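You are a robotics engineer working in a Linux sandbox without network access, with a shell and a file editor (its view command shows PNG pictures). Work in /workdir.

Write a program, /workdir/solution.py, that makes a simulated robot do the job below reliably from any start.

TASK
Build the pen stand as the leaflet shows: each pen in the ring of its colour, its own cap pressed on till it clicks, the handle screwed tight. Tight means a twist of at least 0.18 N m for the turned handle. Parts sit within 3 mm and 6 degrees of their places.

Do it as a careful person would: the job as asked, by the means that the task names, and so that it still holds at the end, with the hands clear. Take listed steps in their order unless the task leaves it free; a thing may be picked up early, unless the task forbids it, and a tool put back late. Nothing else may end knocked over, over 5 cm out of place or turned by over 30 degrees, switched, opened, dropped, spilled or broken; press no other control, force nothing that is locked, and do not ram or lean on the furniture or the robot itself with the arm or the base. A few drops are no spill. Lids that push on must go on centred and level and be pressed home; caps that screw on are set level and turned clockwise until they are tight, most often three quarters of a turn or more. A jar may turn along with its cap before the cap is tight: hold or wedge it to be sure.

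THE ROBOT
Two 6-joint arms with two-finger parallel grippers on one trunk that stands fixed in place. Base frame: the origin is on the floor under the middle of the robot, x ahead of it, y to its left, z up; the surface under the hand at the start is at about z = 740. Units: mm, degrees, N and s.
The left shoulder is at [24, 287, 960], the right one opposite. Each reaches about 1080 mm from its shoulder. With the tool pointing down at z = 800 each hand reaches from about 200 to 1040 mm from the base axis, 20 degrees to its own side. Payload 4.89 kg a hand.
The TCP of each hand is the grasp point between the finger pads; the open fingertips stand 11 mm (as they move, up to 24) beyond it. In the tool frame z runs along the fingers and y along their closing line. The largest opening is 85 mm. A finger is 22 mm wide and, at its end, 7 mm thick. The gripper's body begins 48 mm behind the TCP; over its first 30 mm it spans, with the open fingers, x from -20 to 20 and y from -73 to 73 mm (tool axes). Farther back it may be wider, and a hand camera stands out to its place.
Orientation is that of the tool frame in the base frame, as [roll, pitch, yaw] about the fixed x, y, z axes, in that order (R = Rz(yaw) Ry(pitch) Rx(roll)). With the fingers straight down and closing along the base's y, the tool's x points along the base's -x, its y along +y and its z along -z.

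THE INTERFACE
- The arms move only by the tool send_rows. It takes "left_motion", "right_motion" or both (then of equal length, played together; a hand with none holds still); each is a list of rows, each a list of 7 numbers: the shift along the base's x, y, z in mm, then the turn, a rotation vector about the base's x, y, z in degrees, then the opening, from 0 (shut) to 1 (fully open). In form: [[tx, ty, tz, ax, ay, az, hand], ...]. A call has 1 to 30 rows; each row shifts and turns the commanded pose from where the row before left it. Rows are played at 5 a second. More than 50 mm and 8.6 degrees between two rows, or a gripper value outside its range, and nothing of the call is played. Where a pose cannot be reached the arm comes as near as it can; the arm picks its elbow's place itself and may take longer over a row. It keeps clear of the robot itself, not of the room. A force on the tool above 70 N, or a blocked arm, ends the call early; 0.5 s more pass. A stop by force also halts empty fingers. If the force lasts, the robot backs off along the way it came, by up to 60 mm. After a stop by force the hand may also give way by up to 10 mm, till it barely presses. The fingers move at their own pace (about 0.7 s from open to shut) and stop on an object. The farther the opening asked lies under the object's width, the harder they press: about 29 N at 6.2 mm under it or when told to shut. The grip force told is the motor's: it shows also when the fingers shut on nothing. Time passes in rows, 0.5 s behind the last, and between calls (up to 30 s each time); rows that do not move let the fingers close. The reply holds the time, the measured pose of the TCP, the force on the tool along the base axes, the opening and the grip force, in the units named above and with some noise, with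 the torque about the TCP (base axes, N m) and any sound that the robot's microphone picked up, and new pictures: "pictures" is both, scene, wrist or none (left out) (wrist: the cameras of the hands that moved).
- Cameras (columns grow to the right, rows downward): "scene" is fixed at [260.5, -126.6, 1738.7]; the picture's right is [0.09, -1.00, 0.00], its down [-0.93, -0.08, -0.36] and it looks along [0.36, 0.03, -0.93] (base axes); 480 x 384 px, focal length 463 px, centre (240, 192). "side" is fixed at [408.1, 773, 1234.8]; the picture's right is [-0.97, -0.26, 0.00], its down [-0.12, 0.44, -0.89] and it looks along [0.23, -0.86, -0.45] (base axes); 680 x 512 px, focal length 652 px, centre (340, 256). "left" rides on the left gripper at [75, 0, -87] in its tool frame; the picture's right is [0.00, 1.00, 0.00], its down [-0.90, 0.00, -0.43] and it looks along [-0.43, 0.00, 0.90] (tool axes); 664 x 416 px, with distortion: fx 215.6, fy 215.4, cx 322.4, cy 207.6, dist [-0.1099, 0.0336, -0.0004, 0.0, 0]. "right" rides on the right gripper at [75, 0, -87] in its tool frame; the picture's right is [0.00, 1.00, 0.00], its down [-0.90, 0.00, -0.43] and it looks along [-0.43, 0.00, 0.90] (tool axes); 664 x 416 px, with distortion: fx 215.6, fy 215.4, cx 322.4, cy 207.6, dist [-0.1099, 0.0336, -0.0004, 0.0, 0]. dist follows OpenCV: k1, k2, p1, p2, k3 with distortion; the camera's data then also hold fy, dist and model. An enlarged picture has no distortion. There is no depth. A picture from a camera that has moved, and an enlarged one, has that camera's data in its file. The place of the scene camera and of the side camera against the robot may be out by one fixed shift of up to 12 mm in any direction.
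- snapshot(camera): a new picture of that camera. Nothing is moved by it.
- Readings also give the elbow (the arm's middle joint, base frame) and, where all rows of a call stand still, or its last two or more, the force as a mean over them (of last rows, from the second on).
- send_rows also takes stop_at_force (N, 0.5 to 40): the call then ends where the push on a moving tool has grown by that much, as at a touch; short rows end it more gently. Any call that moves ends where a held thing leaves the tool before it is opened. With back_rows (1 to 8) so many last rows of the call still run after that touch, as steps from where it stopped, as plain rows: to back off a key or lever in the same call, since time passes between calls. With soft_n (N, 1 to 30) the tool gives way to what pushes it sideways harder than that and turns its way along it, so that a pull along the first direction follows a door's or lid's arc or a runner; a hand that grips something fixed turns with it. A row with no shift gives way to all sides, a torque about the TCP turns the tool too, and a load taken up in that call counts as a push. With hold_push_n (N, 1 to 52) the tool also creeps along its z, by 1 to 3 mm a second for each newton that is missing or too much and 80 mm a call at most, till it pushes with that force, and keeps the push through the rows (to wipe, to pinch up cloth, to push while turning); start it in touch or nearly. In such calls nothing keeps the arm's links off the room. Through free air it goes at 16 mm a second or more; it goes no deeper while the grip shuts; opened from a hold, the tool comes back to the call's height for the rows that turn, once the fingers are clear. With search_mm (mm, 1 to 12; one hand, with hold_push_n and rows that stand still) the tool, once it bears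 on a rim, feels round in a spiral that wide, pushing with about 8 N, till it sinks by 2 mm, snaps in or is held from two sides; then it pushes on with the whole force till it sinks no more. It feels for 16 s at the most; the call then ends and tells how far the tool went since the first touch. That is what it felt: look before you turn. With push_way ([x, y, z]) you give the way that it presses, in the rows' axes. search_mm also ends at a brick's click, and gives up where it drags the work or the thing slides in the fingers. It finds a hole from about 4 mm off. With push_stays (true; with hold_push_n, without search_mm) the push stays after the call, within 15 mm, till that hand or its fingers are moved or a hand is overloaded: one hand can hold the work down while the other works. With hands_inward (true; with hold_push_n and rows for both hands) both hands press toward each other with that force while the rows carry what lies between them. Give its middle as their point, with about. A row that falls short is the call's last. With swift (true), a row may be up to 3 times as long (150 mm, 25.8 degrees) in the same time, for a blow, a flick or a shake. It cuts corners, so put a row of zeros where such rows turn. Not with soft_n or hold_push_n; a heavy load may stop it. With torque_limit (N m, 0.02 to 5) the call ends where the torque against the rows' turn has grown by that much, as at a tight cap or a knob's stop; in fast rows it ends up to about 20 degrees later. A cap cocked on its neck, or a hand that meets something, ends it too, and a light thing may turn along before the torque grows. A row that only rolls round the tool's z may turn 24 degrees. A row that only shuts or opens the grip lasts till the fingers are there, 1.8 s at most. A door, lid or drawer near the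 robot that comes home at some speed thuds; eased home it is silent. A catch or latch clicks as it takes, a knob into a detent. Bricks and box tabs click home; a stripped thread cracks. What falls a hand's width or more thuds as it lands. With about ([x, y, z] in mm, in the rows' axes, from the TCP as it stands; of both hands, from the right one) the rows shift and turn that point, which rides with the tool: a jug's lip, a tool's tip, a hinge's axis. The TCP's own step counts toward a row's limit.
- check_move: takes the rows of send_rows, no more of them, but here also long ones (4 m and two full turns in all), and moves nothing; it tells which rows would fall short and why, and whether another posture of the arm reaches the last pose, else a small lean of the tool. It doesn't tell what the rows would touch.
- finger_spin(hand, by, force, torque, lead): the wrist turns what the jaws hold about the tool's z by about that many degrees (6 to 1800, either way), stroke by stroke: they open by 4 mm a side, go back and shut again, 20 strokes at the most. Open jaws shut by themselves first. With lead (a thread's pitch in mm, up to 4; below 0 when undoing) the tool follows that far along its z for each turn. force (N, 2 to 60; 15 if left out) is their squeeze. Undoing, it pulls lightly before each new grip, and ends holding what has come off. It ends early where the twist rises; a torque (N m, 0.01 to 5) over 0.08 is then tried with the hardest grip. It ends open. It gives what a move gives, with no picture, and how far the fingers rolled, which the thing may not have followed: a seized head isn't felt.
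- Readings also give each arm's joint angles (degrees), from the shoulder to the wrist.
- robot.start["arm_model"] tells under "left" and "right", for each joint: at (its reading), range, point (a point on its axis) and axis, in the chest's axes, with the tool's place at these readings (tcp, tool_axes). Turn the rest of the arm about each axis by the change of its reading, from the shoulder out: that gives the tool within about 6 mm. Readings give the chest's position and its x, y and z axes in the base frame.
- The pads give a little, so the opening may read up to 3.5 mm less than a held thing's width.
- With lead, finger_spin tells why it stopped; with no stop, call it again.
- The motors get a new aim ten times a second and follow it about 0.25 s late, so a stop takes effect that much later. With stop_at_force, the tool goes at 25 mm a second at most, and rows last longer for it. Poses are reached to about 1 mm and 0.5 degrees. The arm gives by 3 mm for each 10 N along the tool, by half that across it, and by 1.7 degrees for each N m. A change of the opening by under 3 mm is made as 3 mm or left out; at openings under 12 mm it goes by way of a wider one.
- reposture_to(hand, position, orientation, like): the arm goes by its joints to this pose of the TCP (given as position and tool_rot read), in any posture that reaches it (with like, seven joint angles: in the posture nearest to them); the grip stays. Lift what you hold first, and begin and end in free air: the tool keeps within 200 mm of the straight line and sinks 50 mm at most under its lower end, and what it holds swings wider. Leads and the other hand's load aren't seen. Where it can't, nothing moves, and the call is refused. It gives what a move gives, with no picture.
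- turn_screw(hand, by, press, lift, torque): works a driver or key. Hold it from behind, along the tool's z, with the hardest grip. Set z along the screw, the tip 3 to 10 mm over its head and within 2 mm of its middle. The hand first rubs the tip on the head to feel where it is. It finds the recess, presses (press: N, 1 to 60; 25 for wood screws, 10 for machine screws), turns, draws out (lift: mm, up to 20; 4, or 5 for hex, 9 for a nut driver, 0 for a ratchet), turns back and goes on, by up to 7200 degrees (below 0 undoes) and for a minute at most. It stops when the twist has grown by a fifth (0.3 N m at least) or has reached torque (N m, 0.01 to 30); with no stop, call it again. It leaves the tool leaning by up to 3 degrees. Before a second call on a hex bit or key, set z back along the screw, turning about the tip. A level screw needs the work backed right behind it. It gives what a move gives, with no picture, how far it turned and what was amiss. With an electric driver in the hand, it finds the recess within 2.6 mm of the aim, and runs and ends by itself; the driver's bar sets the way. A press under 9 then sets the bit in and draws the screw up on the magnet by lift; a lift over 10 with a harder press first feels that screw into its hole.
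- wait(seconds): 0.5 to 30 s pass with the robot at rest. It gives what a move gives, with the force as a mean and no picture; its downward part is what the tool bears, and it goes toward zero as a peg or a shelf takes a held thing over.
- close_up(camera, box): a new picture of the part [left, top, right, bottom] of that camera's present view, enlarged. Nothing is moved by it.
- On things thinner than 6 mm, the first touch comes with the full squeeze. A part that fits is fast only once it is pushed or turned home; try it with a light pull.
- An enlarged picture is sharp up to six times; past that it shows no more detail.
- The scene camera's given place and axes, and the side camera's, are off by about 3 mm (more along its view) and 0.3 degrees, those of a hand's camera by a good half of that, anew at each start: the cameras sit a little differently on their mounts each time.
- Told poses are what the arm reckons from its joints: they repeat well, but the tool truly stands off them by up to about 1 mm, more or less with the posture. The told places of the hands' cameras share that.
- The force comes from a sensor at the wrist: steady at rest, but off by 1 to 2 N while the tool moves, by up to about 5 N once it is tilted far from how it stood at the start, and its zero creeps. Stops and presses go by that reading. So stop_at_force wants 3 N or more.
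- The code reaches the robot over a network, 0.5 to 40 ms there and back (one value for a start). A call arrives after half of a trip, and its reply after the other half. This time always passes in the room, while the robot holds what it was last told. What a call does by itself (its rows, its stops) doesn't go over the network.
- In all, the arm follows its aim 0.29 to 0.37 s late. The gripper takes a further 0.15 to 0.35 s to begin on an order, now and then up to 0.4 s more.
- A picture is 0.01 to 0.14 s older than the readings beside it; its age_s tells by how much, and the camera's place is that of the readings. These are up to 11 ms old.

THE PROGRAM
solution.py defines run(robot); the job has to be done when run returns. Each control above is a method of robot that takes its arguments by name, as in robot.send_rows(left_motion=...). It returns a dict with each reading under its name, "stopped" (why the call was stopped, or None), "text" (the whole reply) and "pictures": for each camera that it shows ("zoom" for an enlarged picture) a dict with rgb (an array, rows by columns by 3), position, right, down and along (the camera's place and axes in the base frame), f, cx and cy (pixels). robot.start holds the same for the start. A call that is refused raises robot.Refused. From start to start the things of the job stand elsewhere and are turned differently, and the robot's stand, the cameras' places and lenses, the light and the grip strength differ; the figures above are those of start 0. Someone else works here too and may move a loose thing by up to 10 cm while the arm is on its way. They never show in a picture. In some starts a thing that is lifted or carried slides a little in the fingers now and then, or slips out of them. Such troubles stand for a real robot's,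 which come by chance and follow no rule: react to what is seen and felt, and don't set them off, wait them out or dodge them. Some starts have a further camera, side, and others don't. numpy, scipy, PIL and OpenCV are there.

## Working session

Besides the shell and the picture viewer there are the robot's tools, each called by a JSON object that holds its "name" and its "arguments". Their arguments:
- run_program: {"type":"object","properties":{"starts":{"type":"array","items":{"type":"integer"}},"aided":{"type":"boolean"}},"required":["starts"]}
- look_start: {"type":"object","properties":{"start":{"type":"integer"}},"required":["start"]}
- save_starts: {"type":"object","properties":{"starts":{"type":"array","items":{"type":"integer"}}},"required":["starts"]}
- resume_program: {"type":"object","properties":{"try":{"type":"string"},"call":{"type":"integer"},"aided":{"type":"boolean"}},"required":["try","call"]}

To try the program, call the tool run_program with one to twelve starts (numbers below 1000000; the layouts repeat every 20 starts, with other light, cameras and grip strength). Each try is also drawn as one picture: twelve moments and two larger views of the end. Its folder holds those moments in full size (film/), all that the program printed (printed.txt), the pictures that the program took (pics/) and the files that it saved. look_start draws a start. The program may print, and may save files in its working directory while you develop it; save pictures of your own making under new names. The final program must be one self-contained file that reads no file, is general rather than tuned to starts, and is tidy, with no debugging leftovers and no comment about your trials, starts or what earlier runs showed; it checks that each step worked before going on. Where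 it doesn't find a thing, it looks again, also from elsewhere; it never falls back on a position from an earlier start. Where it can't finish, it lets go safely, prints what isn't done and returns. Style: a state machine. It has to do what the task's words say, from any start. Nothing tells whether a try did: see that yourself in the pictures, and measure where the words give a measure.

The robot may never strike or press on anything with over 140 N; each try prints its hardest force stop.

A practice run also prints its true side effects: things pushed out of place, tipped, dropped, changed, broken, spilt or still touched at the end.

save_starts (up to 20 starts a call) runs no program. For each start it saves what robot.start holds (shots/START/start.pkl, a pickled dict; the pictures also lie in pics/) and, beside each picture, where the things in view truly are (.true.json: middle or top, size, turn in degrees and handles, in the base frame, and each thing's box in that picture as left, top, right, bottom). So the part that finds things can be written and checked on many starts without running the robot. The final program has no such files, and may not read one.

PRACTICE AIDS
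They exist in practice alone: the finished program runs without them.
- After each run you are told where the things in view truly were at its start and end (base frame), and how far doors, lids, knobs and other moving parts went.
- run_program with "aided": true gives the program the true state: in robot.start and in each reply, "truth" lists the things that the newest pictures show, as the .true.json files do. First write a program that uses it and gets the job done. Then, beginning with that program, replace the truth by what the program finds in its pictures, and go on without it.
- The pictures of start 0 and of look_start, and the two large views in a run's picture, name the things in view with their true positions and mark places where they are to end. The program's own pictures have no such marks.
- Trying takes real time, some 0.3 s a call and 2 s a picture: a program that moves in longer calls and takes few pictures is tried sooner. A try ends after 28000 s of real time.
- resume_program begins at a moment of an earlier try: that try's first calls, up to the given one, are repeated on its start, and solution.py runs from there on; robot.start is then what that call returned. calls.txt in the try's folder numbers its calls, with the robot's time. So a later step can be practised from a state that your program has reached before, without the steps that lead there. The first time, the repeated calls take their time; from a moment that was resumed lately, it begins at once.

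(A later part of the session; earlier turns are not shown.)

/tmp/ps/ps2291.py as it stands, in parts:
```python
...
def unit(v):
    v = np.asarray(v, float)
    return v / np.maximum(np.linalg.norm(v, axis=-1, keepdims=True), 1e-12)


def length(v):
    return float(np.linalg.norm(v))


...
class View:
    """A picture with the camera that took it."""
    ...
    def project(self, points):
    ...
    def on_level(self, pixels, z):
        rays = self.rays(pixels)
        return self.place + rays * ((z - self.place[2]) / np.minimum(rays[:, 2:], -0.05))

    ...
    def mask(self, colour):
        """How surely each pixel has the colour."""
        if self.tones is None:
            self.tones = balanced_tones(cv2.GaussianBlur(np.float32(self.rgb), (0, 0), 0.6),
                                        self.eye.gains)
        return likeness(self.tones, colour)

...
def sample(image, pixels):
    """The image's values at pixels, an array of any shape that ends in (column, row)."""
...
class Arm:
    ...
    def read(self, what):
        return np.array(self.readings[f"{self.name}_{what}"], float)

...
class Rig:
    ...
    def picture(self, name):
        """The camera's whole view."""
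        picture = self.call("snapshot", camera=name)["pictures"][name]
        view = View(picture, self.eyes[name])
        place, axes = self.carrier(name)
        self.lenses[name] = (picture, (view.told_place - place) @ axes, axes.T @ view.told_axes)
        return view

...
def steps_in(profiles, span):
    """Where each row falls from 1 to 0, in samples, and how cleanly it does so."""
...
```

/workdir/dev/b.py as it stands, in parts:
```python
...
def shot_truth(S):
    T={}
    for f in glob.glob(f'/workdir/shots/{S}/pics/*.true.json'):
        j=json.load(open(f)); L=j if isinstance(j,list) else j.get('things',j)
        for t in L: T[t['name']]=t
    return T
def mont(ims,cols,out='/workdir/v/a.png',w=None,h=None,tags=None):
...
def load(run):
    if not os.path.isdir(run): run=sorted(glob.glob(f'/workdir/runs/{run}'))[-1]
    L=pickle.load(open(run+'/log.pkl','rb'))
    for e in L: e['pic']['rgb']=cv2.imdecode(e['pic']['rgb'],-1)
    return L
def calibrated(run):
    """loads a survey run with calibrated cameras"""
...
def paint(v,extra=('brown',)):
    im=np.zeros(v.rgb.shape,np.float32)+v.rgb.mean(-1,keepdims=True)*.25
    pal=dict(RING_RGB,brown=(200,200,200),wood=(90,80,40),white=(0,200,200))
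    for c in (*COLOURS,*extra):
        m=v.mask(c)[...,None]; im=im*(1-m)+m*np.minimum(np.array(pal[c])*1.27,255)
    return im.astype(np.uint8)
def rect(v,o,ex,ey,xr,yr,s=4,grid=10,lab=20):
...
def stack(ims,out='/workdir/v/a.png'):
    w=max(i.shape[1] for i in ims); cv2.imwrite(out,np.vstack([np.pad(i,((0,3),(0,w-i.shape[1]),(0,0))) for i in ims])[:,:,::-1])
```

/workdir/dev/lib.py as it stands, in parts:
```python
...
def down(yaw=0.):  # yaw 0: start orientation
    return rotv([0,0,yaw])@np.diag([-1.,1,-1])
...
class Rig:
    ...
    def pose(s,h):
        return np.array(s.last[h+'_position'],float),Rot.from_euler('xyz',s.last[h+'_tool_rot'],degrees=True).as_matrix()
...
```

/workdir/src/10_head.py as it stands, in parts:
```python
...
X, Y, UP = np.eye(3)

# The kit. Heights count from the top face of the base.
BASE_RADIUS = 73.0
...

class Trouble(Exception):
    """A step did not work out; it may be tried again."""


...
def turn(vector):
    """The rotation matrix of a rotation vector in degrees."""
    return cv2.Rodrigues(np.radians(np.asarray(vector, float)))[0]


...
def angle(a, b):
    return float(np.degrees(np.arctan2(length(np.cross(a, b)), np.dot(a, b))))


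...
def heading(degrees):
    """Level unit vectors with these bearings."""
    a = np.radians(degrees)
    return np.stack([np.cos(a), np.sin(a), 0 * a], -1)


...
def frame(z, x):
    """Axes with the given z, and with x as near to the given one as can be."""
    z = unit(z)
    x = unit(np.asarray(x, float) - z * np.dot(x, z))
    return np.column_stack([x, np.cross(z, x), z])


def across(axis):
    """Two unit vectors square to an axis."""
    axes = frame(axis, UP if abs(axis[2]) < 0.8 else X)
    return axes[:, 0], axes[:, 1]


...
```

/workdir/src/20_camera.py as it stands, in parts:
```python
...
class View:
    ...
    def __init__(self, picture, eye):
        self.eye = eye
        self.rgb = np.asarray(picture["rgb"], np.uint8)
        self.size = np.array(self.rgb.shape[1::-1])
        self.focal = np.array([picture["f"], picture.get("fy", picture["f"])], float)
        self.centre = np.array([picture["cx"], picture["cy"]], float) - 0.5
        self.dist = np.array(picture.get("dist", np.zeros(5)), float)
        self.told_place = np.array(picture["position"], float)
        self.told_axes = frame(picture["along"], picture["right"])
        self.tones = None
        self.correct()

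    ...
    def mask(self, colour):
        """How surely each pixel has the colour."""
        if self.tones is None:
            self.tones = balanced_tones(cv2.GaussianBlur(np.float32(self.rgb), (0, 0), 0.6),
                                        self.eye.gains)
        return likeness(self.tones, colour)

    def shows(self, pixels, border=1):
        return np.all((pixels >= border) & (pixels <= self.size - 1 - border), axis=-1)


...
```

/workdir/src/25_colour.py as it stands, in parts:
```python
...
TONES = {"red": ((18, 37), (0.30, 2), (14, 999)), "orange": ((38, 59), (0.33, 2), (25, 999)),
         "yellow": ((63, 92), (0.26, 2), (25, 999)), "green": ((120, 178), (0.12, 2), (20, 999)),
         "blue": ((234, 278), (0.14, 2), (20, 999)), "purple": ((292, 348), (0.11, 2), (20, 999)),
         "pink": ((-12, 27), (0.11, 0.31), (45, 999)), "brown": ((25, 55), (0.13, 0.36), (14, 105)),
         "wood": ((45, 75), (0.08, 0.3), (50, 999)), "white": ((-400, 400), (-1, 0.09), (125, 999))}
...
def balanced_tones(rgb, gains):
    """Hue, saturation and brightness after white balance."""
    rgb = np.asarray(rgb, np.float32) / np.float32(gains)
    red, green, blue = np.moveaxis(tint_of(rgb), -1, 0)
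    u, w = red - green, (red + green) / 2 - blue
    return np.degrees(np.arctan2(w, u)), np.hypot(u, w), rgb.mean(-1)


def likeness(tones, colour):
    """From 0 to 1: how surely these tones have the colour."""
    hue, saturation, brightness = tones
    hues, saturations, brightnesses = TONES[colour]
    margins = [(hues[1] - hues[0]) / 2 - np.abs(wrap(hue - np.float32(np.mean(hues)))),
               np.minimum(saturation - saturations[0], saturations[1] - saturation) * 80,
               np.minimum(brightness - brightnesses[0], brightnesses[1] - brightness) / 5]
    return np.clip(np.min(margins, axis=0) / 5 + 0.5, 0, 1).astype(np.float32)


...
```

View /workdir/v/a.png

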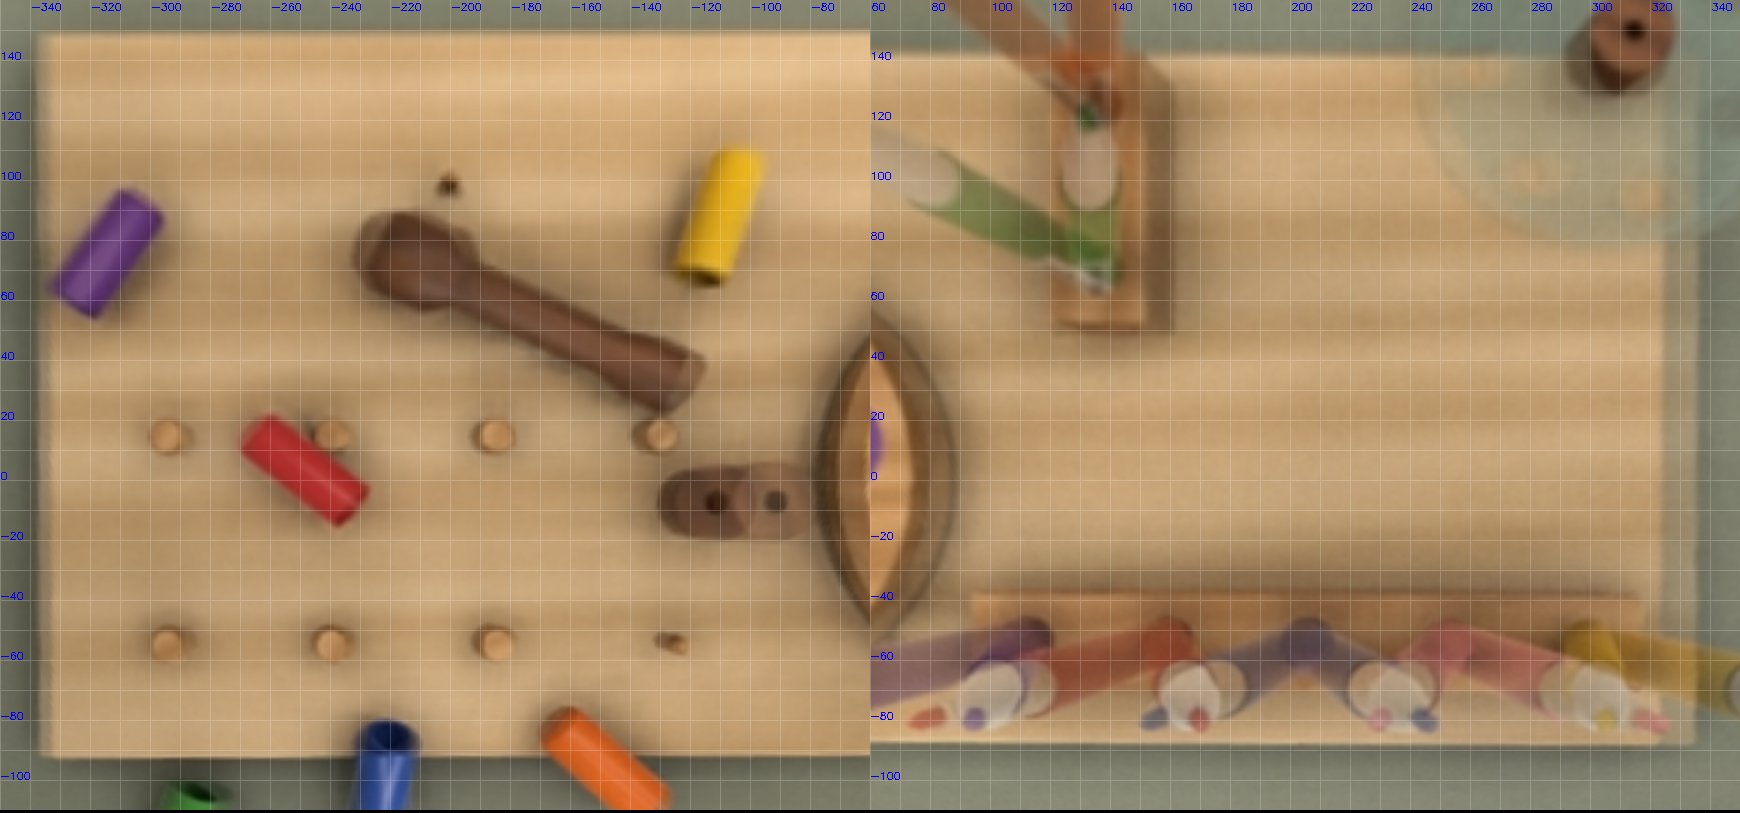

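```bash
cd /workdir; cat > dev/t.py <<'E'
from b import *
st=pickle.load(open('/workdir/shots/7/start.pkl','rb')); v=View(st['pictures']['side'],Eye('s'))
bl,br=v.on_level([[132,385],[346,308]],740); print(bl,br,length(bl-br))
n=unit(np.cross(bl-br,UP))
f=lambda p:(v.project(np.array([bl,br])+p[0]*n+p[1]*UP)-[[48,160],[283,147]]).ravel()
r=least_squares(f,[100,200]); print(r.x,r.fun,np.degrees(np.arctan2(*r.x)),np.hypot(*r.x))
L,eyes,base,out=calibrated('015_start16'); B=base.centre
for i,(p,d) in ((32,([0,-320,-25],-Y)),(16,([0,320,-25],Y)),(31,([-80,-200,-25],-X)),(31,([130,-150,-25],X)),(16,([-85,200,-25],-X)),(16,([130,200,-25],X))):
    P=B+p+np.arange(0,40,.25)[:,None]*d; m=sample(L[i]['v'].mask('wood'),L[i]['v'].project(P)); k,c=steps_in(m[None],10); print(p+k[0]*.25*d,c)
a=unit([44,-103,0])*1; c=B+[55,-178,-12]
ims=[rect(L[i]['v'],c,a,np.cross(UP,a),(-70,70),(-25,25),6,5,10) for i in (31,32)]
ims=[np.hstack(ims),np.hstack([rect(L[i]['v'],B+[15,-240,-25],Y,UP,(-70,70),(-10,25),6,5,10) for i in (44,45)]),np.hstack([rect(L[i]['v'],B+[-55,-185,-25],Y,UP,(-70,70),(-10,25),6,5,10) for i in (4,30)])]
stack(ims)
E
python dev/t.py
```

```text
[801.89 321.91 740.  ] [ 804.09 -108.07  740.  ] 429.9834224296739
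[145.17 267.91] [ 2.35  0.64 -2.35 -1.11] 28.451548053184798 304.71312540958866
[   0.   -340.45  -25.  ] [0.81]
[  0.   340.54 -25.  ] [0.76]
[ -95.85 -200.    -25.  ] [0.82]
[ 155.79 -150.    -25.  ] [0.81]
[-94.19 200.   -25.  ] [0.62]
[156.63 200.   -25.  ] [0.54]
```

View /workdir/v/a.png

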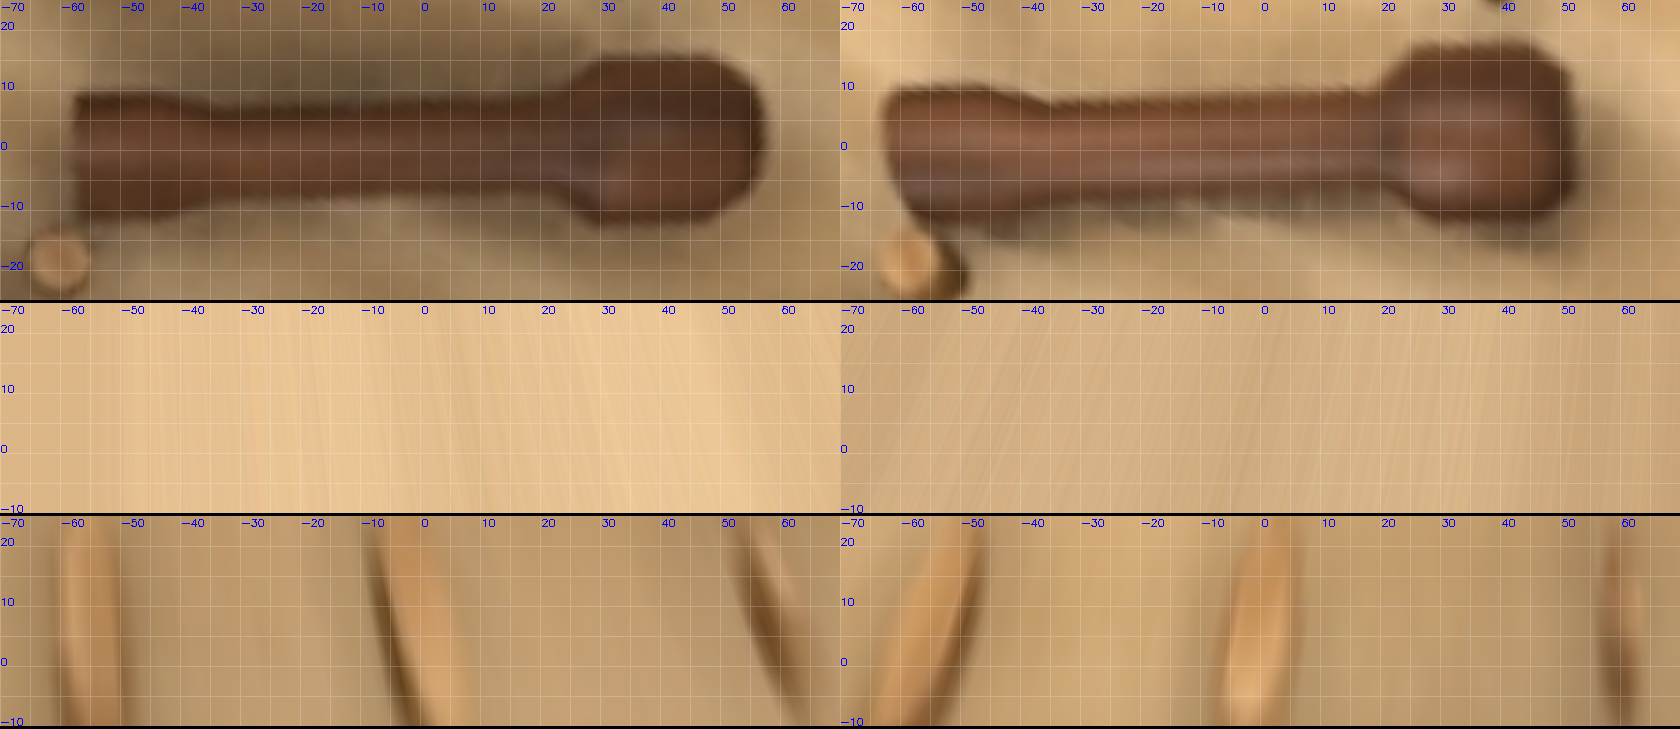

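```bash
cd /workdir; python - <<'E'
s=open('src/10_head.py').read()
a=s.index('# The kit.'); b=s.index('class Trouble')
s=s[:a]+'''# The kit. Levels count from the top face of the base.
BASE_RADIUS = 73.0
RING_CIRCLE = 50.0
RING_RADIUS = 17.0
RING_STEP = 360.0 / 7
ROD_TOP = 72.0
DISC_TOP = 44.0
TRAY_LEVEL = -25.0
TABLE_LEVEL = -36.0
TABLE_HEIGHT = 740.0

# The tray that the kit comes on, about its own middle: pegs (x, y, radius, height),
# and racks (x, y, half depth, half width, height).
TRAY_HALF = (125.0, 340.0)
TRAY_PEGS = ([(-15, y, 5.7, 10) for y in (-130, -185, -240, -295)]
             + [(-85, y, 5.7, 10) for y in (-185, -240, -295)]
             + [(-85, -130, 2.7, 13), (70, -200, 2.7, 13)])
TRAY_RACKS = [(-85, 206, 17.5, 112, 23), (67.5, 135, 46, 17.5, 23)]
LEAFLET_WIDTH = 430.0
LEAFLET_HEIGHT = 275.0
LEAFLET_LEAN = 26.0

FULL_WIDTH = 85.0


'''+s[b:]
open('src/10_head.py','w').write(s)
s=open('src/25_colour.py').read()
s=s.replace('''    hues, saturations, brightnesses = TONES[colour]
''','''    hues, saturations, brightnesses = TONES[colour]
    if colour == "brown":
        # The darker it is, the less red a brown need be to stand out from the pale woods.
        hue = hue + np.maximum(brightness - 70, -16) / 4
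''').replace('"brown": ((25, 55), (0.13, 0.36), (14, 105))','"brown": ((22, 54), (0.12, 0.36), (14, 125))')
open('src/25_colour.py','w').write(s)
E
cat > src/45_part.py <<'E'


# ------------------------------------------------------------------ the parts

class Shape:
    """A solid of revolution, made of convex pieces that are lists of (station, radius).

    Stations run from the middle of the part towards its foot, the end that goes down.
    Painted pieces show the part's colour; the others are white or clear.
    """

    def __init__(self, name, painted, plain, seat, grip, width):
        self.name = name
        self.painted = [np.array(piece, float) for piece in painted]
        self.pieces = self.painted + [np.array(piece, float) for piece in plain]
        self.seat = seat    # level of the middle in the finished stand
        self.grip = grip    # station of the fingertips in a grip from the top
        self.width = width  # what the fingers span in that grip
        self.top = min(piece[0, 0] for piece in self.pieces)
        self.foot = max(piece[-1, 0] for piece in self.pieces)
        self.skin = np.vstack([self.surface(piece) for piece in self.pieces])

    @staticmethod
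    def surface(piece, step=0.7):
        corners = np.vstack([[piece[0, 0], 0], piece, [piece[-1, 0], 0]])
        points = []
        for a, b in zip(corners, corners[1:]):
            for station, radius in np.linspace(a, b, int(length(b - a) / step) + 2):
                count = int(2 * np.pi * radius / step) + 1
                points.append(heading(np.arange(count) * 360 / count) * radius + UP * station)
        return np.vstack(points)

    def radius(self, station):
        """The radius of the painted body at a station."""
        return max(np.interp(station, *piece.T, left=0, right=0) for piece in self.painted)

    def spine(self):
        """Stations along the main body, and how deep inside the outline each of them lies."""
        ends = [piece[[0, -1], 0] for piece in self.painted if piece[:, 1].max() > 5]
        first, last = np.min(ends), np.max(ends)
        stations = np.linspace(first + 5, last - 5, 7)
        depths = [min(self.radius(s), s - first, last - s) for s in stations]
        beyond = 1.5 * self.radius(0)
        return np.append(stations, [first - beyond, last + beyond]), np.append(depths, [0, 0])


SLEEVE = Shape("sleeve", [[(-20, 11.8), (20, 11.8)]], [], seat=19, grip=-2, width=23.5)
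DISC = Shape("disc", [[(-8, 14), (8, 14)]], [[(8, 66), (13, 66)]], seat=52, grip=5, width=27.3)
PEN = Shape("pen", [[(-27, 8), (61, 8)], [(-61, 1.2), (-59.5, 2.2), (-55, 2.7)]],
            [[(-55, 3.4), (-41, 6.6), (-27, 6.6)]], seat=48, grip=-7, width=16)
CAP = Shape("cap", [[(-20.5, 7.9), (-19.3, 8.75), (20.5, 8.75)]], [], seat=95.5, grip=-2, width=17.5)
HANDLE = Shape("handle", [[(-58, 8), (-55, 11.5), (-49, 14), (-30, 14), (-21, 8)],
                          [(-21, 7.8), (32, 7.6)], [(32, 7.6), (44, 11), (58, 11)]], [],
               seat=118, grip=-27, width=27.3)


class Part:
    """A part of the kit, with what is known of its pose."""

    def __init__(self, shape, colour="brown", centre=None, axis=None):
        self.shape, self.colour = shape, colour
        self.centre, self.axis = centre, axis
        self.home = False
        self.support = []

    def __str__(self):
        return self.shape.name if self.colour == "brown" else f"{self.colour} {self.shape.name}"

    def at(self, centre, axis):
        return Part(self.shape, self.colour, np.array(centre, float), unit(axis))

    def take_pose(self, other):
        self.centre, self.axis = other.centre, other.axis

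    def station(self, station):
        return self.centre + self.axis * station

    def standing(self):
        return self.axis[2] < -0.85

    def skin(self, every=1):
        return self.centre + self.shape.skin[::every] @ np.array([*across(self.axis), self.axis])

    def rims(self, piece, grow=0.0):
        spokes = heading(np.arange(0, 360, 10))[:, :2] @ np.array(across(self.axis))
        stations = piece[:, 0].copy()
        stations[[0, -1]] += [-grow, grow]
        points = self.axis * stations[:, None, None] + spokes * (piece[:, 1, None, None] + grow)
        return self.centre + points.reshape(-1, 3)

    def solid(self):
        """The pieces that cannot be seen through."""
        return self.shape.painted if self.shape is DISC else self.shape.pieces

    def bounds(self, grow):
        return np.vstack([self.rims(piece, grow) for piece in self.solid()])

    def hides(self, view, points, grow, pieces=None):
        """Which of the points lie inside the part's outline in a view."""
        pixels = view.project(points)
        hidden = np.zeros(pixels.shape[:-1], bool)
        for piece in self.solid() if pieces is None else pieces:
            hull = cv2.convexHull(np.float32(view.project(self.rims(piece, grow))))[:, 0]
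            sides = np.roll(hull, -1, 0) - hull
            inward = np.column_stack([-sides[:, 1], sides[:, 0]])
            hidden |= np.all(pixels @ inward.T >= np.sum(hull * inward, 1), axis=-1)
        return hidden

    def outline(self, view, spacing=1.8):
        """Points of the part on its painted outline, and the outward normals in the picture."""
        points, normals = [], []
        for piece in self.shape.painted:
            rims = self.rims(piece)
            order = cv2.convexHull(np.float32(view.project(rims)), returnPoints=False)[:, 0]
            corners = rims[np.append(order, order[0])]
            sides = np.diff(view.project(corners), axis=0)
            run = np.append(0, np.cumsum(np.linalg.norm(sides, axis=1)))
            count = np.clip(run[-1] / view.scale(corners[0]) / spacing, 8, 200)
            marks = (np.arange(int(count)) + 0.5) * run[-1] / int(count)
            spots = np.column_stack([np.interp(marks, run, c) for c in corners.T])
            sides = sides[np.clip(np.searchsorted(run, marks) - 1, 0, len(sides) - 1)]
            free = ~self.hides(view, spots, 0.8, [p for p in self.solid() if p is not piece])
            points.append(spots[free])
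            normals.append(unit(sides[free, ::-1] * [1, -1]))
        return np.vstack(points), np.vstack(normals)

    def edges(self, view, reach, covers):
        """Outline points, their normals, pixels per mm, and how far out the real edge lies."""
        points, normals = self.outline(view)
        free = view.shows(view.project(points), 3)
        for cover in covers:
            free &= ~cover.hides(view, points, 1.0)
        points, normals = points[free], normals[free]
        scale = view.scale(points)
        span = int(4 * np.clip(2.5 / view.scale(self.centre), 1.25, 3.5))
        offsets = np.arange(-4 * reach - span, 4 * reach + span + 1) / 4
        pixels = view.project(points)[:, None] + (normals * scale[:, None])[:, None] * offsets[:, None]
        profiles = likeness(balanced_tones(sample(view.smooth, pixels), view.eye.gains), self.colour)
        index, clean = steps_in(profiles, span)
        return points, normals, scale, np.where(clean > 0.45, offsets[0] + index / 4, np.nan)

    def fitted(self, views, play=(10, 10, 10), tilt=(20, 20), axes=None, covers=()):
        """The part as the views show it, starting from its present pose.

        play and tilt tell how far it may have shifted along and turned about the axes
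        given. The result's support holds the share of its outline that each view shows.
        """
        axes = np.eye(3) if axes is None else axes
        first = frame(self.axis, axes[:, 0] if abs(axes[:, 0] @ self.axis) < 0.8 else axes[:, 2])
        pivots = first[:, :2].T
        spread = np.concatenate([play, tilt, [0.25], np.repeat([v.doubt for v in views], 2)])
        state, part = np.zeros(len(spread)), self
        for reach in (7, 5, 3, 2, 2):
            slopes, misses, shares = [], [], []
            for number, view in enumerate(views):
                points, normals, scale, out = part.edges(view, reach, covers)
                moves = [np.tile(a, (len(points), 1)) for a in axes.T]
                moves += [np.cross(np.radians(p), points - part.centre) for p in pivots]
                block = np.zeros((len(points), len(state)))
                for column, move in enumerate(moves):
                    drift = view.project(points + move) - view.project(points)
                    block[:, column] = np.sum(drift * normals, 1) / scale
                block[:, 5] = 1
                block[:, 6 + 2 * number:8 + 2 * number] = normals
                noise = 0.35 + 0.7 / scale
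                miss = out - block[:, 5:] @ state[5:]
                shares.append(float(np.sum(np.abs(miss) < 1.5 * noise) / max(len(miss), 20)))
                limit = np.maximum(1.5 * noise, 0.6 * (reach - 2))
                weight = np.nan_to_num(1 / noise / np.sqrt(1 + (miss / limit) ** 4))
                slopes.append(block * weight[:, None])
                misses.append(np.nan_to_num(miss) * weight)
            state += np.linalg.lstsq(np.vstack([*slopes, np.diag(1 / spread)]),
                                     np.concatenate([*misses, -state / spread]), rcond=None)[0]
            part = self.at(self.centre + axes @ state[:3], turn(state[3:5] @ pivots) @ self.axis)
        part.support = shares
        return part

    def quality(self, views=2):
        """The support in the views that show the part best."""
        return float(np.mean(sorted(self.support + [0.0] * views, reverse=True)[:views]))

    def darkness(self, views, end):
        """How much darker than the body an end face is, or None if no view shows it."""
        face, ratios = self.station(end * self.shape.foot), []
        spots = heading(np.arange(0, 360, 30))[:, :2] @ np.array(across(self.axis))
        for view in views:
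            sight = unit(view.place - face)
            if sight @ self.axis * end > 0.2 and view.shows(view.project(face), 8):
                side = frame(self.axis, sight)[:, 0] * self.shape.radius(0)
                body = face + side - np.outer(np.arange(2, 14), self.axis * end)
                hole, wall = (np.median(sample(view.smooth, view.project(points)).sum(-1))
                              for points in (face + 3.5 * spots, body))
                ratios.append(1 - hole / (wall + 1))
        return float(np.mean(ratios)) if ratios else None


def depth_map(view, colour, blanks):
    """Pixels from the nearest edge of the colour's patches: positive inside, negative outside."""
    mask = np.uint8(view.mask(colour) > 0.45)
    for points in blanks:
        if np.all((points - view.place) @ view.axes[:, 2] > 20):
            cv2.fillConvexPoly(mask, cv2.convexHull(np.int32(np.rint(view.project(points)))), 0)
    mask = cv2.morphologyEx(mask, cv2.MORPH_CLOSE, np.ones((3, 3), np.uint8))
    for contour in cv2.findContours(mask, cv2.RETR_EXTERNAL, cv2.CHAIN_APPROX_SIMPLE)[0]:
        if cv2.contourArea(contour) < 4000:
            cv2.drawContours(mask, [contour], 0, 1, -1)
    mask[[0, -1]] = mask[:, [0, -1]] = 0
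    return (cv2.distanceTransform(mask, cv2.DIST_L2, 5)
            - cv2.distanceTransform(1 - mask, cv2.DIST_L2, 5))


def likely_poses(part, views, blanks, levels, count=6):
    """Rough poses at which the part would cover patches of its colour in two views or more."""
    maps = [depth_map(view, part.colour, blanks) for view in views]
    stations, depths = part.shape.spine()
    core = min(part.shape.radius(0), 8.0)
    seeds = []
    for view, depth in zip(views, maps):
        ridge = (depth > 1.5) & (depth >= cv2.dilate(depth, np.ones((3, 3))) - 0.6)
        pixels = np.argwhere(ridge)[:, ::-1]
        pixels = pixels[::len(pixels) // 600 + 1]
        if len(pixels):
            seeds += [view.on_level(pixels, z) for z in levels]
    if not seeds:
        return []
    seeds = np.vstack(seeds)
    seeds = seeds[np.unique(np.rint(seeds / 3), axis=0, return_index=True)[1]]

    def inside(points, middles):
        return np.array([sample(depth, view.project(points)) / view.scale(middles)
                         for view, depth in zip(views, maps)])

    depth = np.sort(inside(seeds, seeds), axis=0)[-2:]
    seeds = seeds[depth[0] > 0.5 * core][np.argsort(-np.minimum(depth, core).sum(0)[depth[0] > 0.5 * core])]
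    seeds = seeds[:900]
    if not len(seeds):
        return []
    ways = [-UP, UP] + [unit(heading(float(b)) + UP * rise)
                        for b in range(0, 360, 10) for rise in (0.0, 0.35)]
    ways = np.array(ways[:1] if part.shape is DISC else ways)
    points = seeds[:, None, None] + ways[:, None] * stations[:, None]
    gap = inside(points, seeds[:, None, None]) - depths
    cost = np.minimum(np.where(depths > 0, np.abs(gap), np.maximum(gap, 0)), 6).mean(-1)
    cost = np.sort(cost, axis=0)[:3]
    cost = np.average(cost, axis=0, weights=[1, 1, 0.5][:len(cost)])
    poses = []
    for _ in range(count):
        seed, way = np.unravel_index(np.argmin(cost), cost.shape)
        if cost[seed, way] > 3.5:
            break
        poses.append(part.at(seeds[seed], ways[way]))
        near = np.linalg.norm(seeds - seeds[seed], axis=1) < 14
        cost[np.ix_(near, ways @ ways[way] > 0.75)] = np.inf
    return poses
E
python - <<'E'
s=open('/workdir/src/20_camera.py').read()
s=s.replace("        self.tones = None\n","        self.smooth = cv2.GaussianBlur(np.float32(self.rgb), (0, 0), 0.7)\n        self.tones = None\n        self.doubt = 0.4\n")
s=s.replace('''balanced_tones(cv2.GaussianBlur(np.float32(self.rgb), (0, 0), 0.6),
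                                        self.eye.gains)''','balanced_tones(self.smooth, self.eye.gains)')
open('/workdir/src/20_camera.py','w').write(s)
open('/workdir/dev/b.py','a').write('''
def true_part(t):
    n=t['name']; sh=CAP if 'cap' in n else PEN if 'pen' in n else DISC if 'disc' in n else SLEEVE
    p=Part(sh,n.split()[0] if sh in(CAP,PEN) else 'brown'); k=np.radians(t.get('tilt',0))
    a=heading(t['yaw']+90.)*np.sin(k)-UP*np.cos(k)
    return p.at(np.array(t['centre'])-(a*2.5 if sh is DISC else 0),a)
def draw(v,parts,im=None,col=(0,255,255)):
    im=v.rgb.copy() if im is None else im
    for p in parts:
        P,_=p.outline(v)
        for u in v.project(P): cv2.circle(im,(int(round(u[0]*8)),int(round(u[1]*8))),6,col,-1,cv2.LINE_AA,3)
    return im
''')
E
cat > dev/t.py <<'E'
from b import *
import time
R=[];M=[]
for S in (1,3,14,15,16,18):
    L,eyes,base,out=calibrated(f'015_start{S}'); T=shot_truth(S)
    for n,t in T.items():
        vs=[e['v'] for e in L if e['tag']==n]
        if not vs: continue
        tp=true_part(t); g=tp.at(tp.centre+[2.5,-2,2],turn([6,-6,6])@tp.axis); t0=time.time(); f=g.fitted(vs)
        d=f.centre-tp.centre; R.append(d)
        if length(d)>1.3 or angle(f.axis,tp.axis)>2.5 or f.quality()<.85: print(S,n,d,'%.1f'%angle(f.axis,tp.axis),np.array(f.support),'%.2f'%(time.time()-t0))
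        if tp.shape is CAP: M.append((f.darkness(vs,1),f.darkness(vs,-1),n[:3]))
print(len(R),np.mean(R,0),np.std(R,0))
print('mouth',sorted((round(m[0],2),m[2]) for m in M if m[0] is not None)); print('closed',sorted((round(m[1],2),m[2]) for m in M if m[1] is not None))
E
python dev/t.py
```

```text
1 wooden sleeve [ 1.15  0.01 -1.08] 5.6 [0.85 0.82] 0.07
1 red paint pen [ 2.87 -1.06 -3.04] 7.5 [0.25 0.28] 0.07
1 orange paint pen [-0.17 -0.41 13.53] 2.4 [0.63 0.42] 0.04
1 blue pen cap [-0.69 -0.03  2.4 ] 0.2 [0.82 0.96] 0.02
1 purple pen cap [-0.5   0.26  1.17] 2.4 [0.82 0.98] 0.02
1 pink pen cap [-0.73  0.31  2.34] 0.9 [0.81 0.99] 0.02
3 red paint pen [ 2.77 -0.03  0.14] 5.7 [0.26 0.28] 0.04
3 orange paint pen [-0.04 -0.04 14.44] 2.5 [0.59 0.54] 0.04
3 red pen cap [-0.8  -0.36  1.4 ] 1.8 [1.   0.98] 0.03
3 orange pen cap [-0.26  0.18  1.74] 1.0 [1. 1.] 0.03
3 blue pen cap [-2.57  0.26  4.79] 15.8 [0.76 0.9 ] 0.03
3 purple pen cap [-0.    0.21  1.93] 3.0 [1.   0.95] 0.03
3 pink pen cap [-0.26 -0.07  1.92] 3.1 [0.8 1. ] 0.03
14 clear guide disc [ 0.33 -0.19  1.3 ] 0.8 [1. 1.] 0.02
14 red paint pen [0.56 0.22 9.39] 7.6 [0.4  0.18] 0.04
14 orange paint pen [ 1.91  0.59 -0.56] 7.4 [0.71 0.19] 0.04
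14 red pen cap [ 1.51 -0.26  0.35] 0.4 [0.9  0.91] 0.02
14 pink pen cap [-0.08 -0.13  2.07] 2.6 [1.   0.98] 0.02
15 clear guide disc [0.72 0.01 1.73] 0.9 [1. 1.] 0.05
15 red paint pen [ 0.39 -0.35 21.95] 5.6 [0.28 0.31] 0.08
15 orange paint pen [ 0.18 -0.81  8.87] 6.1 [0.74 0.22] 0.04
15 red pen cap [ 1.69 -0.09  0.6 ] 1.2 [0.86 0.96] 0.03
15 pink pen cap [ 0.98 -0.03  2.11] 8.7 [0.85 1.  ] 0.02
16 wooden sleeve [-0.02 -0.01  0.92] 0.7 [0.87 0.81] 0.03
16 clear guide disc [0.57 0.04 1.18] 0.7 [1. 1.] 0.03
16 red paint pen [0.96 0.6  3.86] 7.6 [0.33 0.16] 0.04
16 orange paint pen [ 2.32  0.85 -0.93] 7.1 [0.67 0.21] 0.04
16 red pen cap [-0.48 -0.21  1.33] 1.0 [0.98 1.  ] 0.03
16 orange pen cap [ 0.16 -0.19  1.36] 0.5 [0.98 1.  ] 0.03
16 purple pen cap [-0.14  0.05  2.29] 0.3 [0.97 1.  ] 0.03
16 pink pen cap [-0.58 -0.44  2.32] 9.5 [0.98 1.  ] 0.03
18 wooden sleeve [1.89 0.49 0.75] 3.4 [0.82 0.96] 0.02
18 clear guide disc [ 0.4  -0.03  1.33] 1.4 [1. 1.] 0.02
18 red paint pen [-1.09 -1.03 23.91] 8.0 [0.31 0.15] 0.04
18 orange paint pen [-0.01 -0.18 14.22] 2.5 [0.62 0.59] 0.04
18 red pen cap [-0.36 -0.29  4.02] 10.2 [0.75 0.85] 0.02
18 orange pen cap [0.57 0.24 1.74] 0.3 [1. 1.] 0.02
18 yellow pen cap [-0.59  0.13  4.08] 8.4 [0.98 1.  ] 0.02
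18 green pen cap [0.83 0.11 2.  ] 1.4 [1.   0.98] 0.02
18 blue pen cap [1.81 0.2  0.03] 0.3 [0.92 0.93] 0.02
18 purple pen cap [1.83 0.13 0.4 ] 1.9 [0.9  0.96] 0.02
18 pink pen cap [-0.82 -0.23  1.42] 2.5 [0.97 1.  ] 0.02
55 [ 0.29 -0.03  2.99] [1.01 0.34 5.19]
mouth [(0.06, 'red'), (0.1, 'blu'), (0.28, 'pin'), (0.45, 'pin'), (0.46, 'gre'), (0.58, 'pin'), (0.61, 'pur'), (0.62, 'red'), (0.66, 'ora'), (0.73, 'yel'), (0.76, 'yel'), (0.77, 'ora'), (0.78, 'pur'), (0.8, 'pin'), (0.81, 'pin')]
closed [(0.04, 'pur'), (0.07, 'red'), (0.13, 'red'), (0.19, 'blu'), (0.2, 'ora'), (0.21, 'red'), (0.42, 'gre'), (0.45, 'ora'), (0.48, 'pur'), (0.48, 'yel'), (0.49, 'yel'), (0.54, 'yel'), (0.57, 'blu'), (0.63, 'gre')]
```

```bash
cd /workdir; cat > dev/t.py <<'E'
from b import *
ims=[];tags=[]
for S,names in ((18,['yellow pen cap','red pen cap','red paint pen']),(16,['pink pen cap','orange paint pen']),(3,['blue pen cap'])):
    L,eyes,base,out=calibrated(f'015_start{S}'); T=shot_truth(S)
    for n in names:
        vs=[e['v'] for e in L if e['tag']==n]; tp=true_part(T[n]); f=tp.fitted(vs)
        print(S,n,f.centre-tp.centre,'%.1f'%angle(f.axis,tp.axis),np.array(f.support),[('%.2f'%np.nanmedian(tp.edges(v,3,())[3])) for v in vs])
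        for v in vs:
            im=draw(v,[tp]); pm=draw(v,[f],paint(v),(255,255,255)); u=v.project(tp.centre).astype(int); r=150; u=np.clip(u,r,v.size-r)
            ims+=[i[u[1]-r:u[1]+r,u[0]-r:u[0]+r] for i in (im,pm)]; tags+=[f'{S} {n}','']
mont(ims,8,w=230,tags=tags)
E
python dev/t.py
```

```text
18 yellow pen cap [-0.07  0.18  3.21] 2.1 [0.97 1.  ] ['-0.86', '-0.66']
18 red pen cap [-0.35 -0.29  3.97] 10.0 [0.75 0.85] ['-1.17', '0.17']
18 red paint pen [ 0.83 -0.49  3.38] 2.9 [0.33 0.26] ['-0.97', '-0.64']
16 pink pen cap [-0.42 -0.44  1.75] 6.7 [1. 1.] ['-0.11', '0.12']
16 orange paint pen [ 1.04 -0.1   2.62] 2.0 [0.57 0.56] ['-0.78', '-0.73']
3 blue pen cap [-0.23  0.21  0.83] 6.7 [0.82 0.88] ['-0.43', '-0.66']
```

View /workdir/v/a.png

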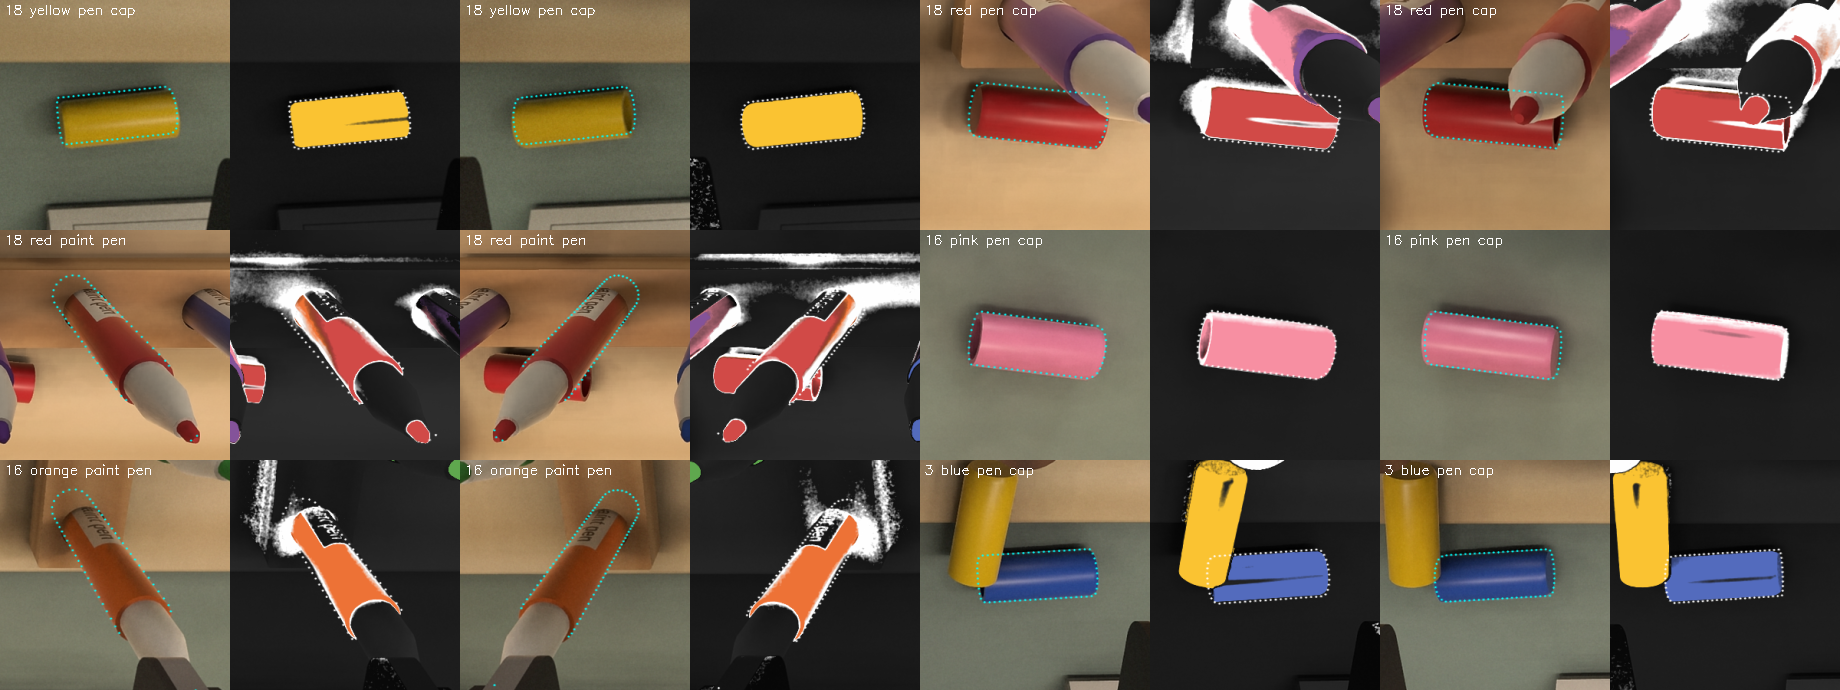

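```bash
cd /workdir; python - <<'E'
s=open('src/45_part.py').read()
a=s.index('        span = int(4 * np.clip(2.5'); b=s.index('    def fitted(self, views, play')
s=s[:a]+'''        pixel = 4 / view.scale(self.centre)
        span = int(np.clip(2.5 * pixel, 5, 14))
        offsets = np.arange(-4 * reach - span - 4, 4 * reach + span + 5) / 4
        rays = (normals * scale[:, None])[:, None] * offsets[:, None]
        rgb = sample(view.smooth, view.project(points)[:, None] + rays)
        index, clean = steps_in(likeness(balanced_tones(rgb, view.eye.gains), self.colour), span)

        # Sheen pales the rim of a round part, so its true edge may lie beyond its colour.
        gap = int(np.clip(pixel, 1, 6))
        rgb = np.log(np.pad(rgb, ((0, 0), (gap, gap), (0, 0)), "edge") + 12)
        change = rgb[:, 2 * gap:] - rgb[:, :-2 * gap]
        change = np.linalg.norm(change - 0.5 * change.mean(-1, keepdims=True), axis=-1)
        beyond = np.arange(len(offsets)) - index[:, None]
        change *= np.exp(-(beyond / np.where(beyond < 0, 3 + pixel, 10 + pixel)) ** 4)
        change = np.maximum(change - 0.8 * change.max(1, keepdims=True), 0) + 1e-9
        change *= np.abs(np.arange(len(offsets)) - np.argmax(change, 1)[:, None]) <= 2 * gap
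        out = change @ offsets / change.sum(1)
        return points, normals, scale, np.where(clean > 0.4, out, np.nan)

'''+s[b:]
a=s.index('    def darkness'); b=s.index('def depth_map')
s=s[:a]+'''    def hollowness(self, views, end):
        """How much darker an end face is within than at its rim, or None if no view shows it."""
        face, ratios = self.station(end * self.shape.foot), []
        for view in views:
            sight = unit(view.place - face)
            if sight @ self.axis * end > 0.2 and view.shows(view.project(face), 8):
                near, side, _ = frame(self.axis, sight).T
                line = (np.linspace(-8, 8, 65)[:, None, None] * side
                        + np.linspace(-2, 2, 5)[:, None] * near)
                light = sample(view.smooth, view.project(face + line)).sum(-1).mean(1)
                rim = (light[:10].max() + light[-10:].max()) / 2
                ratios.append(1 - np.median(light[16:-16]) / (rim + 1))
        return float(np.mean(ratios)) if ratios else None


'''+s[b:]
s=s.replace('[(-20.5, 7.9), (-19.3, 8.75), (20.5, 8.75)]','[(-20.2, 7.7), (-19, 8.6), (20.2, 8.6)]')
open('src/45_part.py','w').write(s)
E
cat > dev/t.py <<'E'
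from b import *
import time
R={};M=[];E={}
for S in (1,3,14,15,16,18):
    L,eyes,base,out=calibrated(f'015_start{S}'); T=shot_truth(S)
    for n,t in T.items():
        vs=[e['v'] for e in L if e['tag']==n]
        if not vs: continue
        tp=true_part(t); g=tp.at(tp.centre+[2.5,-2,2],turn(np.array([6,-6,6])*20/tp.shape.foot)@tp.axis); t0=time.time(); f=g.fitted(vs)
        d=f.centre-tp.centre; R.setdefault(tp.shape.name,[]).append(d)
        for v in vs:
            P,_,_,o=f.edges(v,2,()); s=(P-f.centre)@f.axis; E.setdefault(tp.shape.name,[]).append(np.column_stack([s,o]))
        if length(d-[0,0,1])>1.3 or angle(f.axis,tp.axis)>3 or f.quality()<.8: print(S,n,d,'%.1f'%angle(f.axis,tp.axis),np.array(f.support),'along %.0f'%angle(Y,tp.axis))
        if tp.shape is CAP: M.append((f.hollowness(vs,1),f.hollowness(vs,-1),n[:3]))
for k,r in R.items():
    e=np.vstack(E[k]); bins=np.unique(np.round(e[:,0]/8)); print(k,len(r),np.mean(r,0),np.std(r,0),np.array([np.nanmedian(e[np.round(e[:,0]/8)==b,1]) for b in bins]))
print('mouth',*sorted('%.2f%s'%(m[0],m[2]) for m in M if m[0] is not None)); print('closed',*sorted('%.2f%s'%(m[1],m[2]) for m in M if m[1] is not None))
E
python dev/t.py 2>&1 | grep -v Warn
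```

```text
1 wooden sleeve [ 0.64 -0.09 -0.15] 3.6 [0.81 0.82] along 95
1 red paint pen [ 0.42 -1.13  7.2 ] 6.6 [0.12 0.52] along 90
1 orange paint pen [-0.28 -0.37 17.01] 0.7 [0.6 0.6] along 90
1 green pen cap [-0.78  0.22  1.98] 3.7 [1. 1.] along 39
3 red paint pen [ 0.28 -0.51  1.12] 0.7 [0.33 0.47] along 90
3 orange paint pen [ 0.11  0.3  17.82] 0.6 [0.58 0.61] along 90
3 blue pen cap [-1.68  0.44  2.32] 17.8 [0.76 0.9 ] along 4
3 purple pen cap [-0.14 -0.02  1.06] 3.6 [0.97 1.  ] along 12
14 red paint pen [ 0.33 -0.53  2.22] 0.4 [0.44 0.43] along 90
14 orange paint pen [-0.05 -0.48 17.84] 1.0 [0.61 0.59] along 90
14 red pen cap [ 1.19 -0.42  0.39] 0.4 [0.88 0.88] along 90
14 pink pen cap [-0.16 -0.15  2.62] 1.6 [1.   0.92] along 167
15 red paint pen [ 0.36 -0.51  1.65] 0.9 [0.35 0.46] along 90
15 orange paint pen [-0.55 -0.12 18.73] 1.6 [0.54 0.59] along 90
15 red pen cap [ 1.69 -0.25  0.74] 1.9 [0.87 0.95] along 78
16 red paint pen [ 0.23 -0.35  0.54] 0.5 [0.37 0.49] along 90
16 orange paint pen [ 0.31 -0.2  16.98] 1.3 [0.58 0.59] along 90
16 green pen cap [-0.15 -0.1   2.5 ] 0.9 [1. 1.] along 69
18 red paint pen [-0.12 -0.62  1.83] 1.0 [0.39 0.36] along 90
18 orange paint pen [-0.03  0.02 17.87] 0.8 [0.6  0.59] along 90
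18 red pen cap [-0.42 -0.18  2.79] 1.7 [0.72 0.79] along 6
18 orange pen cap [0.15 0.07 3.07] 0.7 [1.   0.98] along 66
18 yellow pen cap [-0.6   0.12  3.21] 7.6 [0.97 0.97] along 173
18 green pen cap [0.54 0.02 2.76] 0.4 [1.   0.98] along 168
18 blue pen cap [ 1.68 -0.09 -0.29] 1.7 [0.86 0.89] along 90
18 purple pen cap [ 1.7  -0.17  0.53] 3.4 [0.81 0.91] along 85
sleeve 4 [0.44 0.03 0.71] [0.48 0.17 0.56] [0.06 0.04 0.01 0.13 0.03 0.1  0.15]
disc 6 [0.22 0.04 1.35] [0.38 0.12 0.58] [-0.12 -0.15 -0.16]
pen 12 [ 0.08 -0.38 10.07] [0.28 0.34 7.81] [-0.25 -0.25 -0.25 -0.33 -0.34 -0.25 -0.29 -0.3  -0.33 -0.91 -1.1  -0.37 -0.22 -0.25]
cap 33 [-0.07 -0.07  1.54] [0.76 0.24 0.8 ] [ 0.   -0.05  0.06  0.05  0.03 -0.    0.  ]
mouth -0.29blu 0.19pin 0.33gre 0.42pin 0.57ora 0.59yel 0.60red 0.60yel 0.67ora 0.67pin 0.67pin 0.67pur 0.72pur
closed -0.03red -0.04red 0.11red 0.16ora 0.21yel 0.24ora 0.26gre 0.26yel 0.32pur 0.35yel 0.39blu 0.39pin 0.43gre
```

```bash
cd /workdir; cat > dev/t.py <<'E'
from b import *
ims=[];tags=[]
for S,names in ((18,['blue pen cap','orange pen cap','green pen cap']),(15,['red pen cap']),(16,['green pen cap']),(1,['wooden sleeve'])):
    L,eyes,base,out=calibrated(f'015_start{S}'); T=shot_truth(S)
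    for n in names:
        vs=[e['v'] for e in L if e['tag']==n]; tp=true_part(T[n]); tp.centre=tp.centre+[0,0,1.]; f=tp.fitted(vs)
        print(S,n,f.centre-tp.centre,'%.1f'%angle(f.axis,tp.axis),np.array(f.support),tp.axis,vs[0].place-tp.centre)
        for v in vs:
            im=draw(v,[tp]); P,N,sc,o=f.edges(v,2,())
            for u in (v.project(P)+N*(sc*o)[:,None])[~np.isnan(o)]: cv2.circle(im,(int(u[0]*8),int(u[1]*8)),5,(255,255,255),-1,cv2.LINE_AA,3)
            u=v.project(tp.centre).astype(int); r=115; u=np.clip(u,r,v.size-r)
            ims+=[im[u[1]-r:u[1]+r,u[0]-r:u[0]+r]]; tags+=[f'{S} {n}']
mont(ims,6,w=300,tags=tags)
E
python dev/t.py
```

```text
18 blue pen cap [ 1.26 -0.09 -0.58] 0.8 [0.88 0.88] [ 1.  0. -0.] [-74.71 -71.   242.32]
18 orange pen cap [0.02 0.04 2.33] 0.1 [1.   0.98] [ 0.91  0.41 -0.  ] [-74.12 -70.   242.81]
18 green pen cap [0.54 0.03 1.78] 0.4 [1.   0.97] [-0.21 -0.98 -0.  ] [-74.41 -71.1  253.51]
15 red pen cap [ 1.57 -0.26  0.  ] 1.7 [0.87 0.92] [ 0.98  0.21 -0.  ] [-78.95 -71.35 242.89]
16 green pen cap [-0.15 -0.1   1.51] 0.9 [1. 1.] [ 0.93  0.36 -0.  ] [-74.74 -69.35 254.49]
1 wooden sleeve [ 0.08 -0.13 -0.36] 1.6 [0.82 0.85] [-1.   -0.09 -0.  ] [-77.58 -70.29 254.19]
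```

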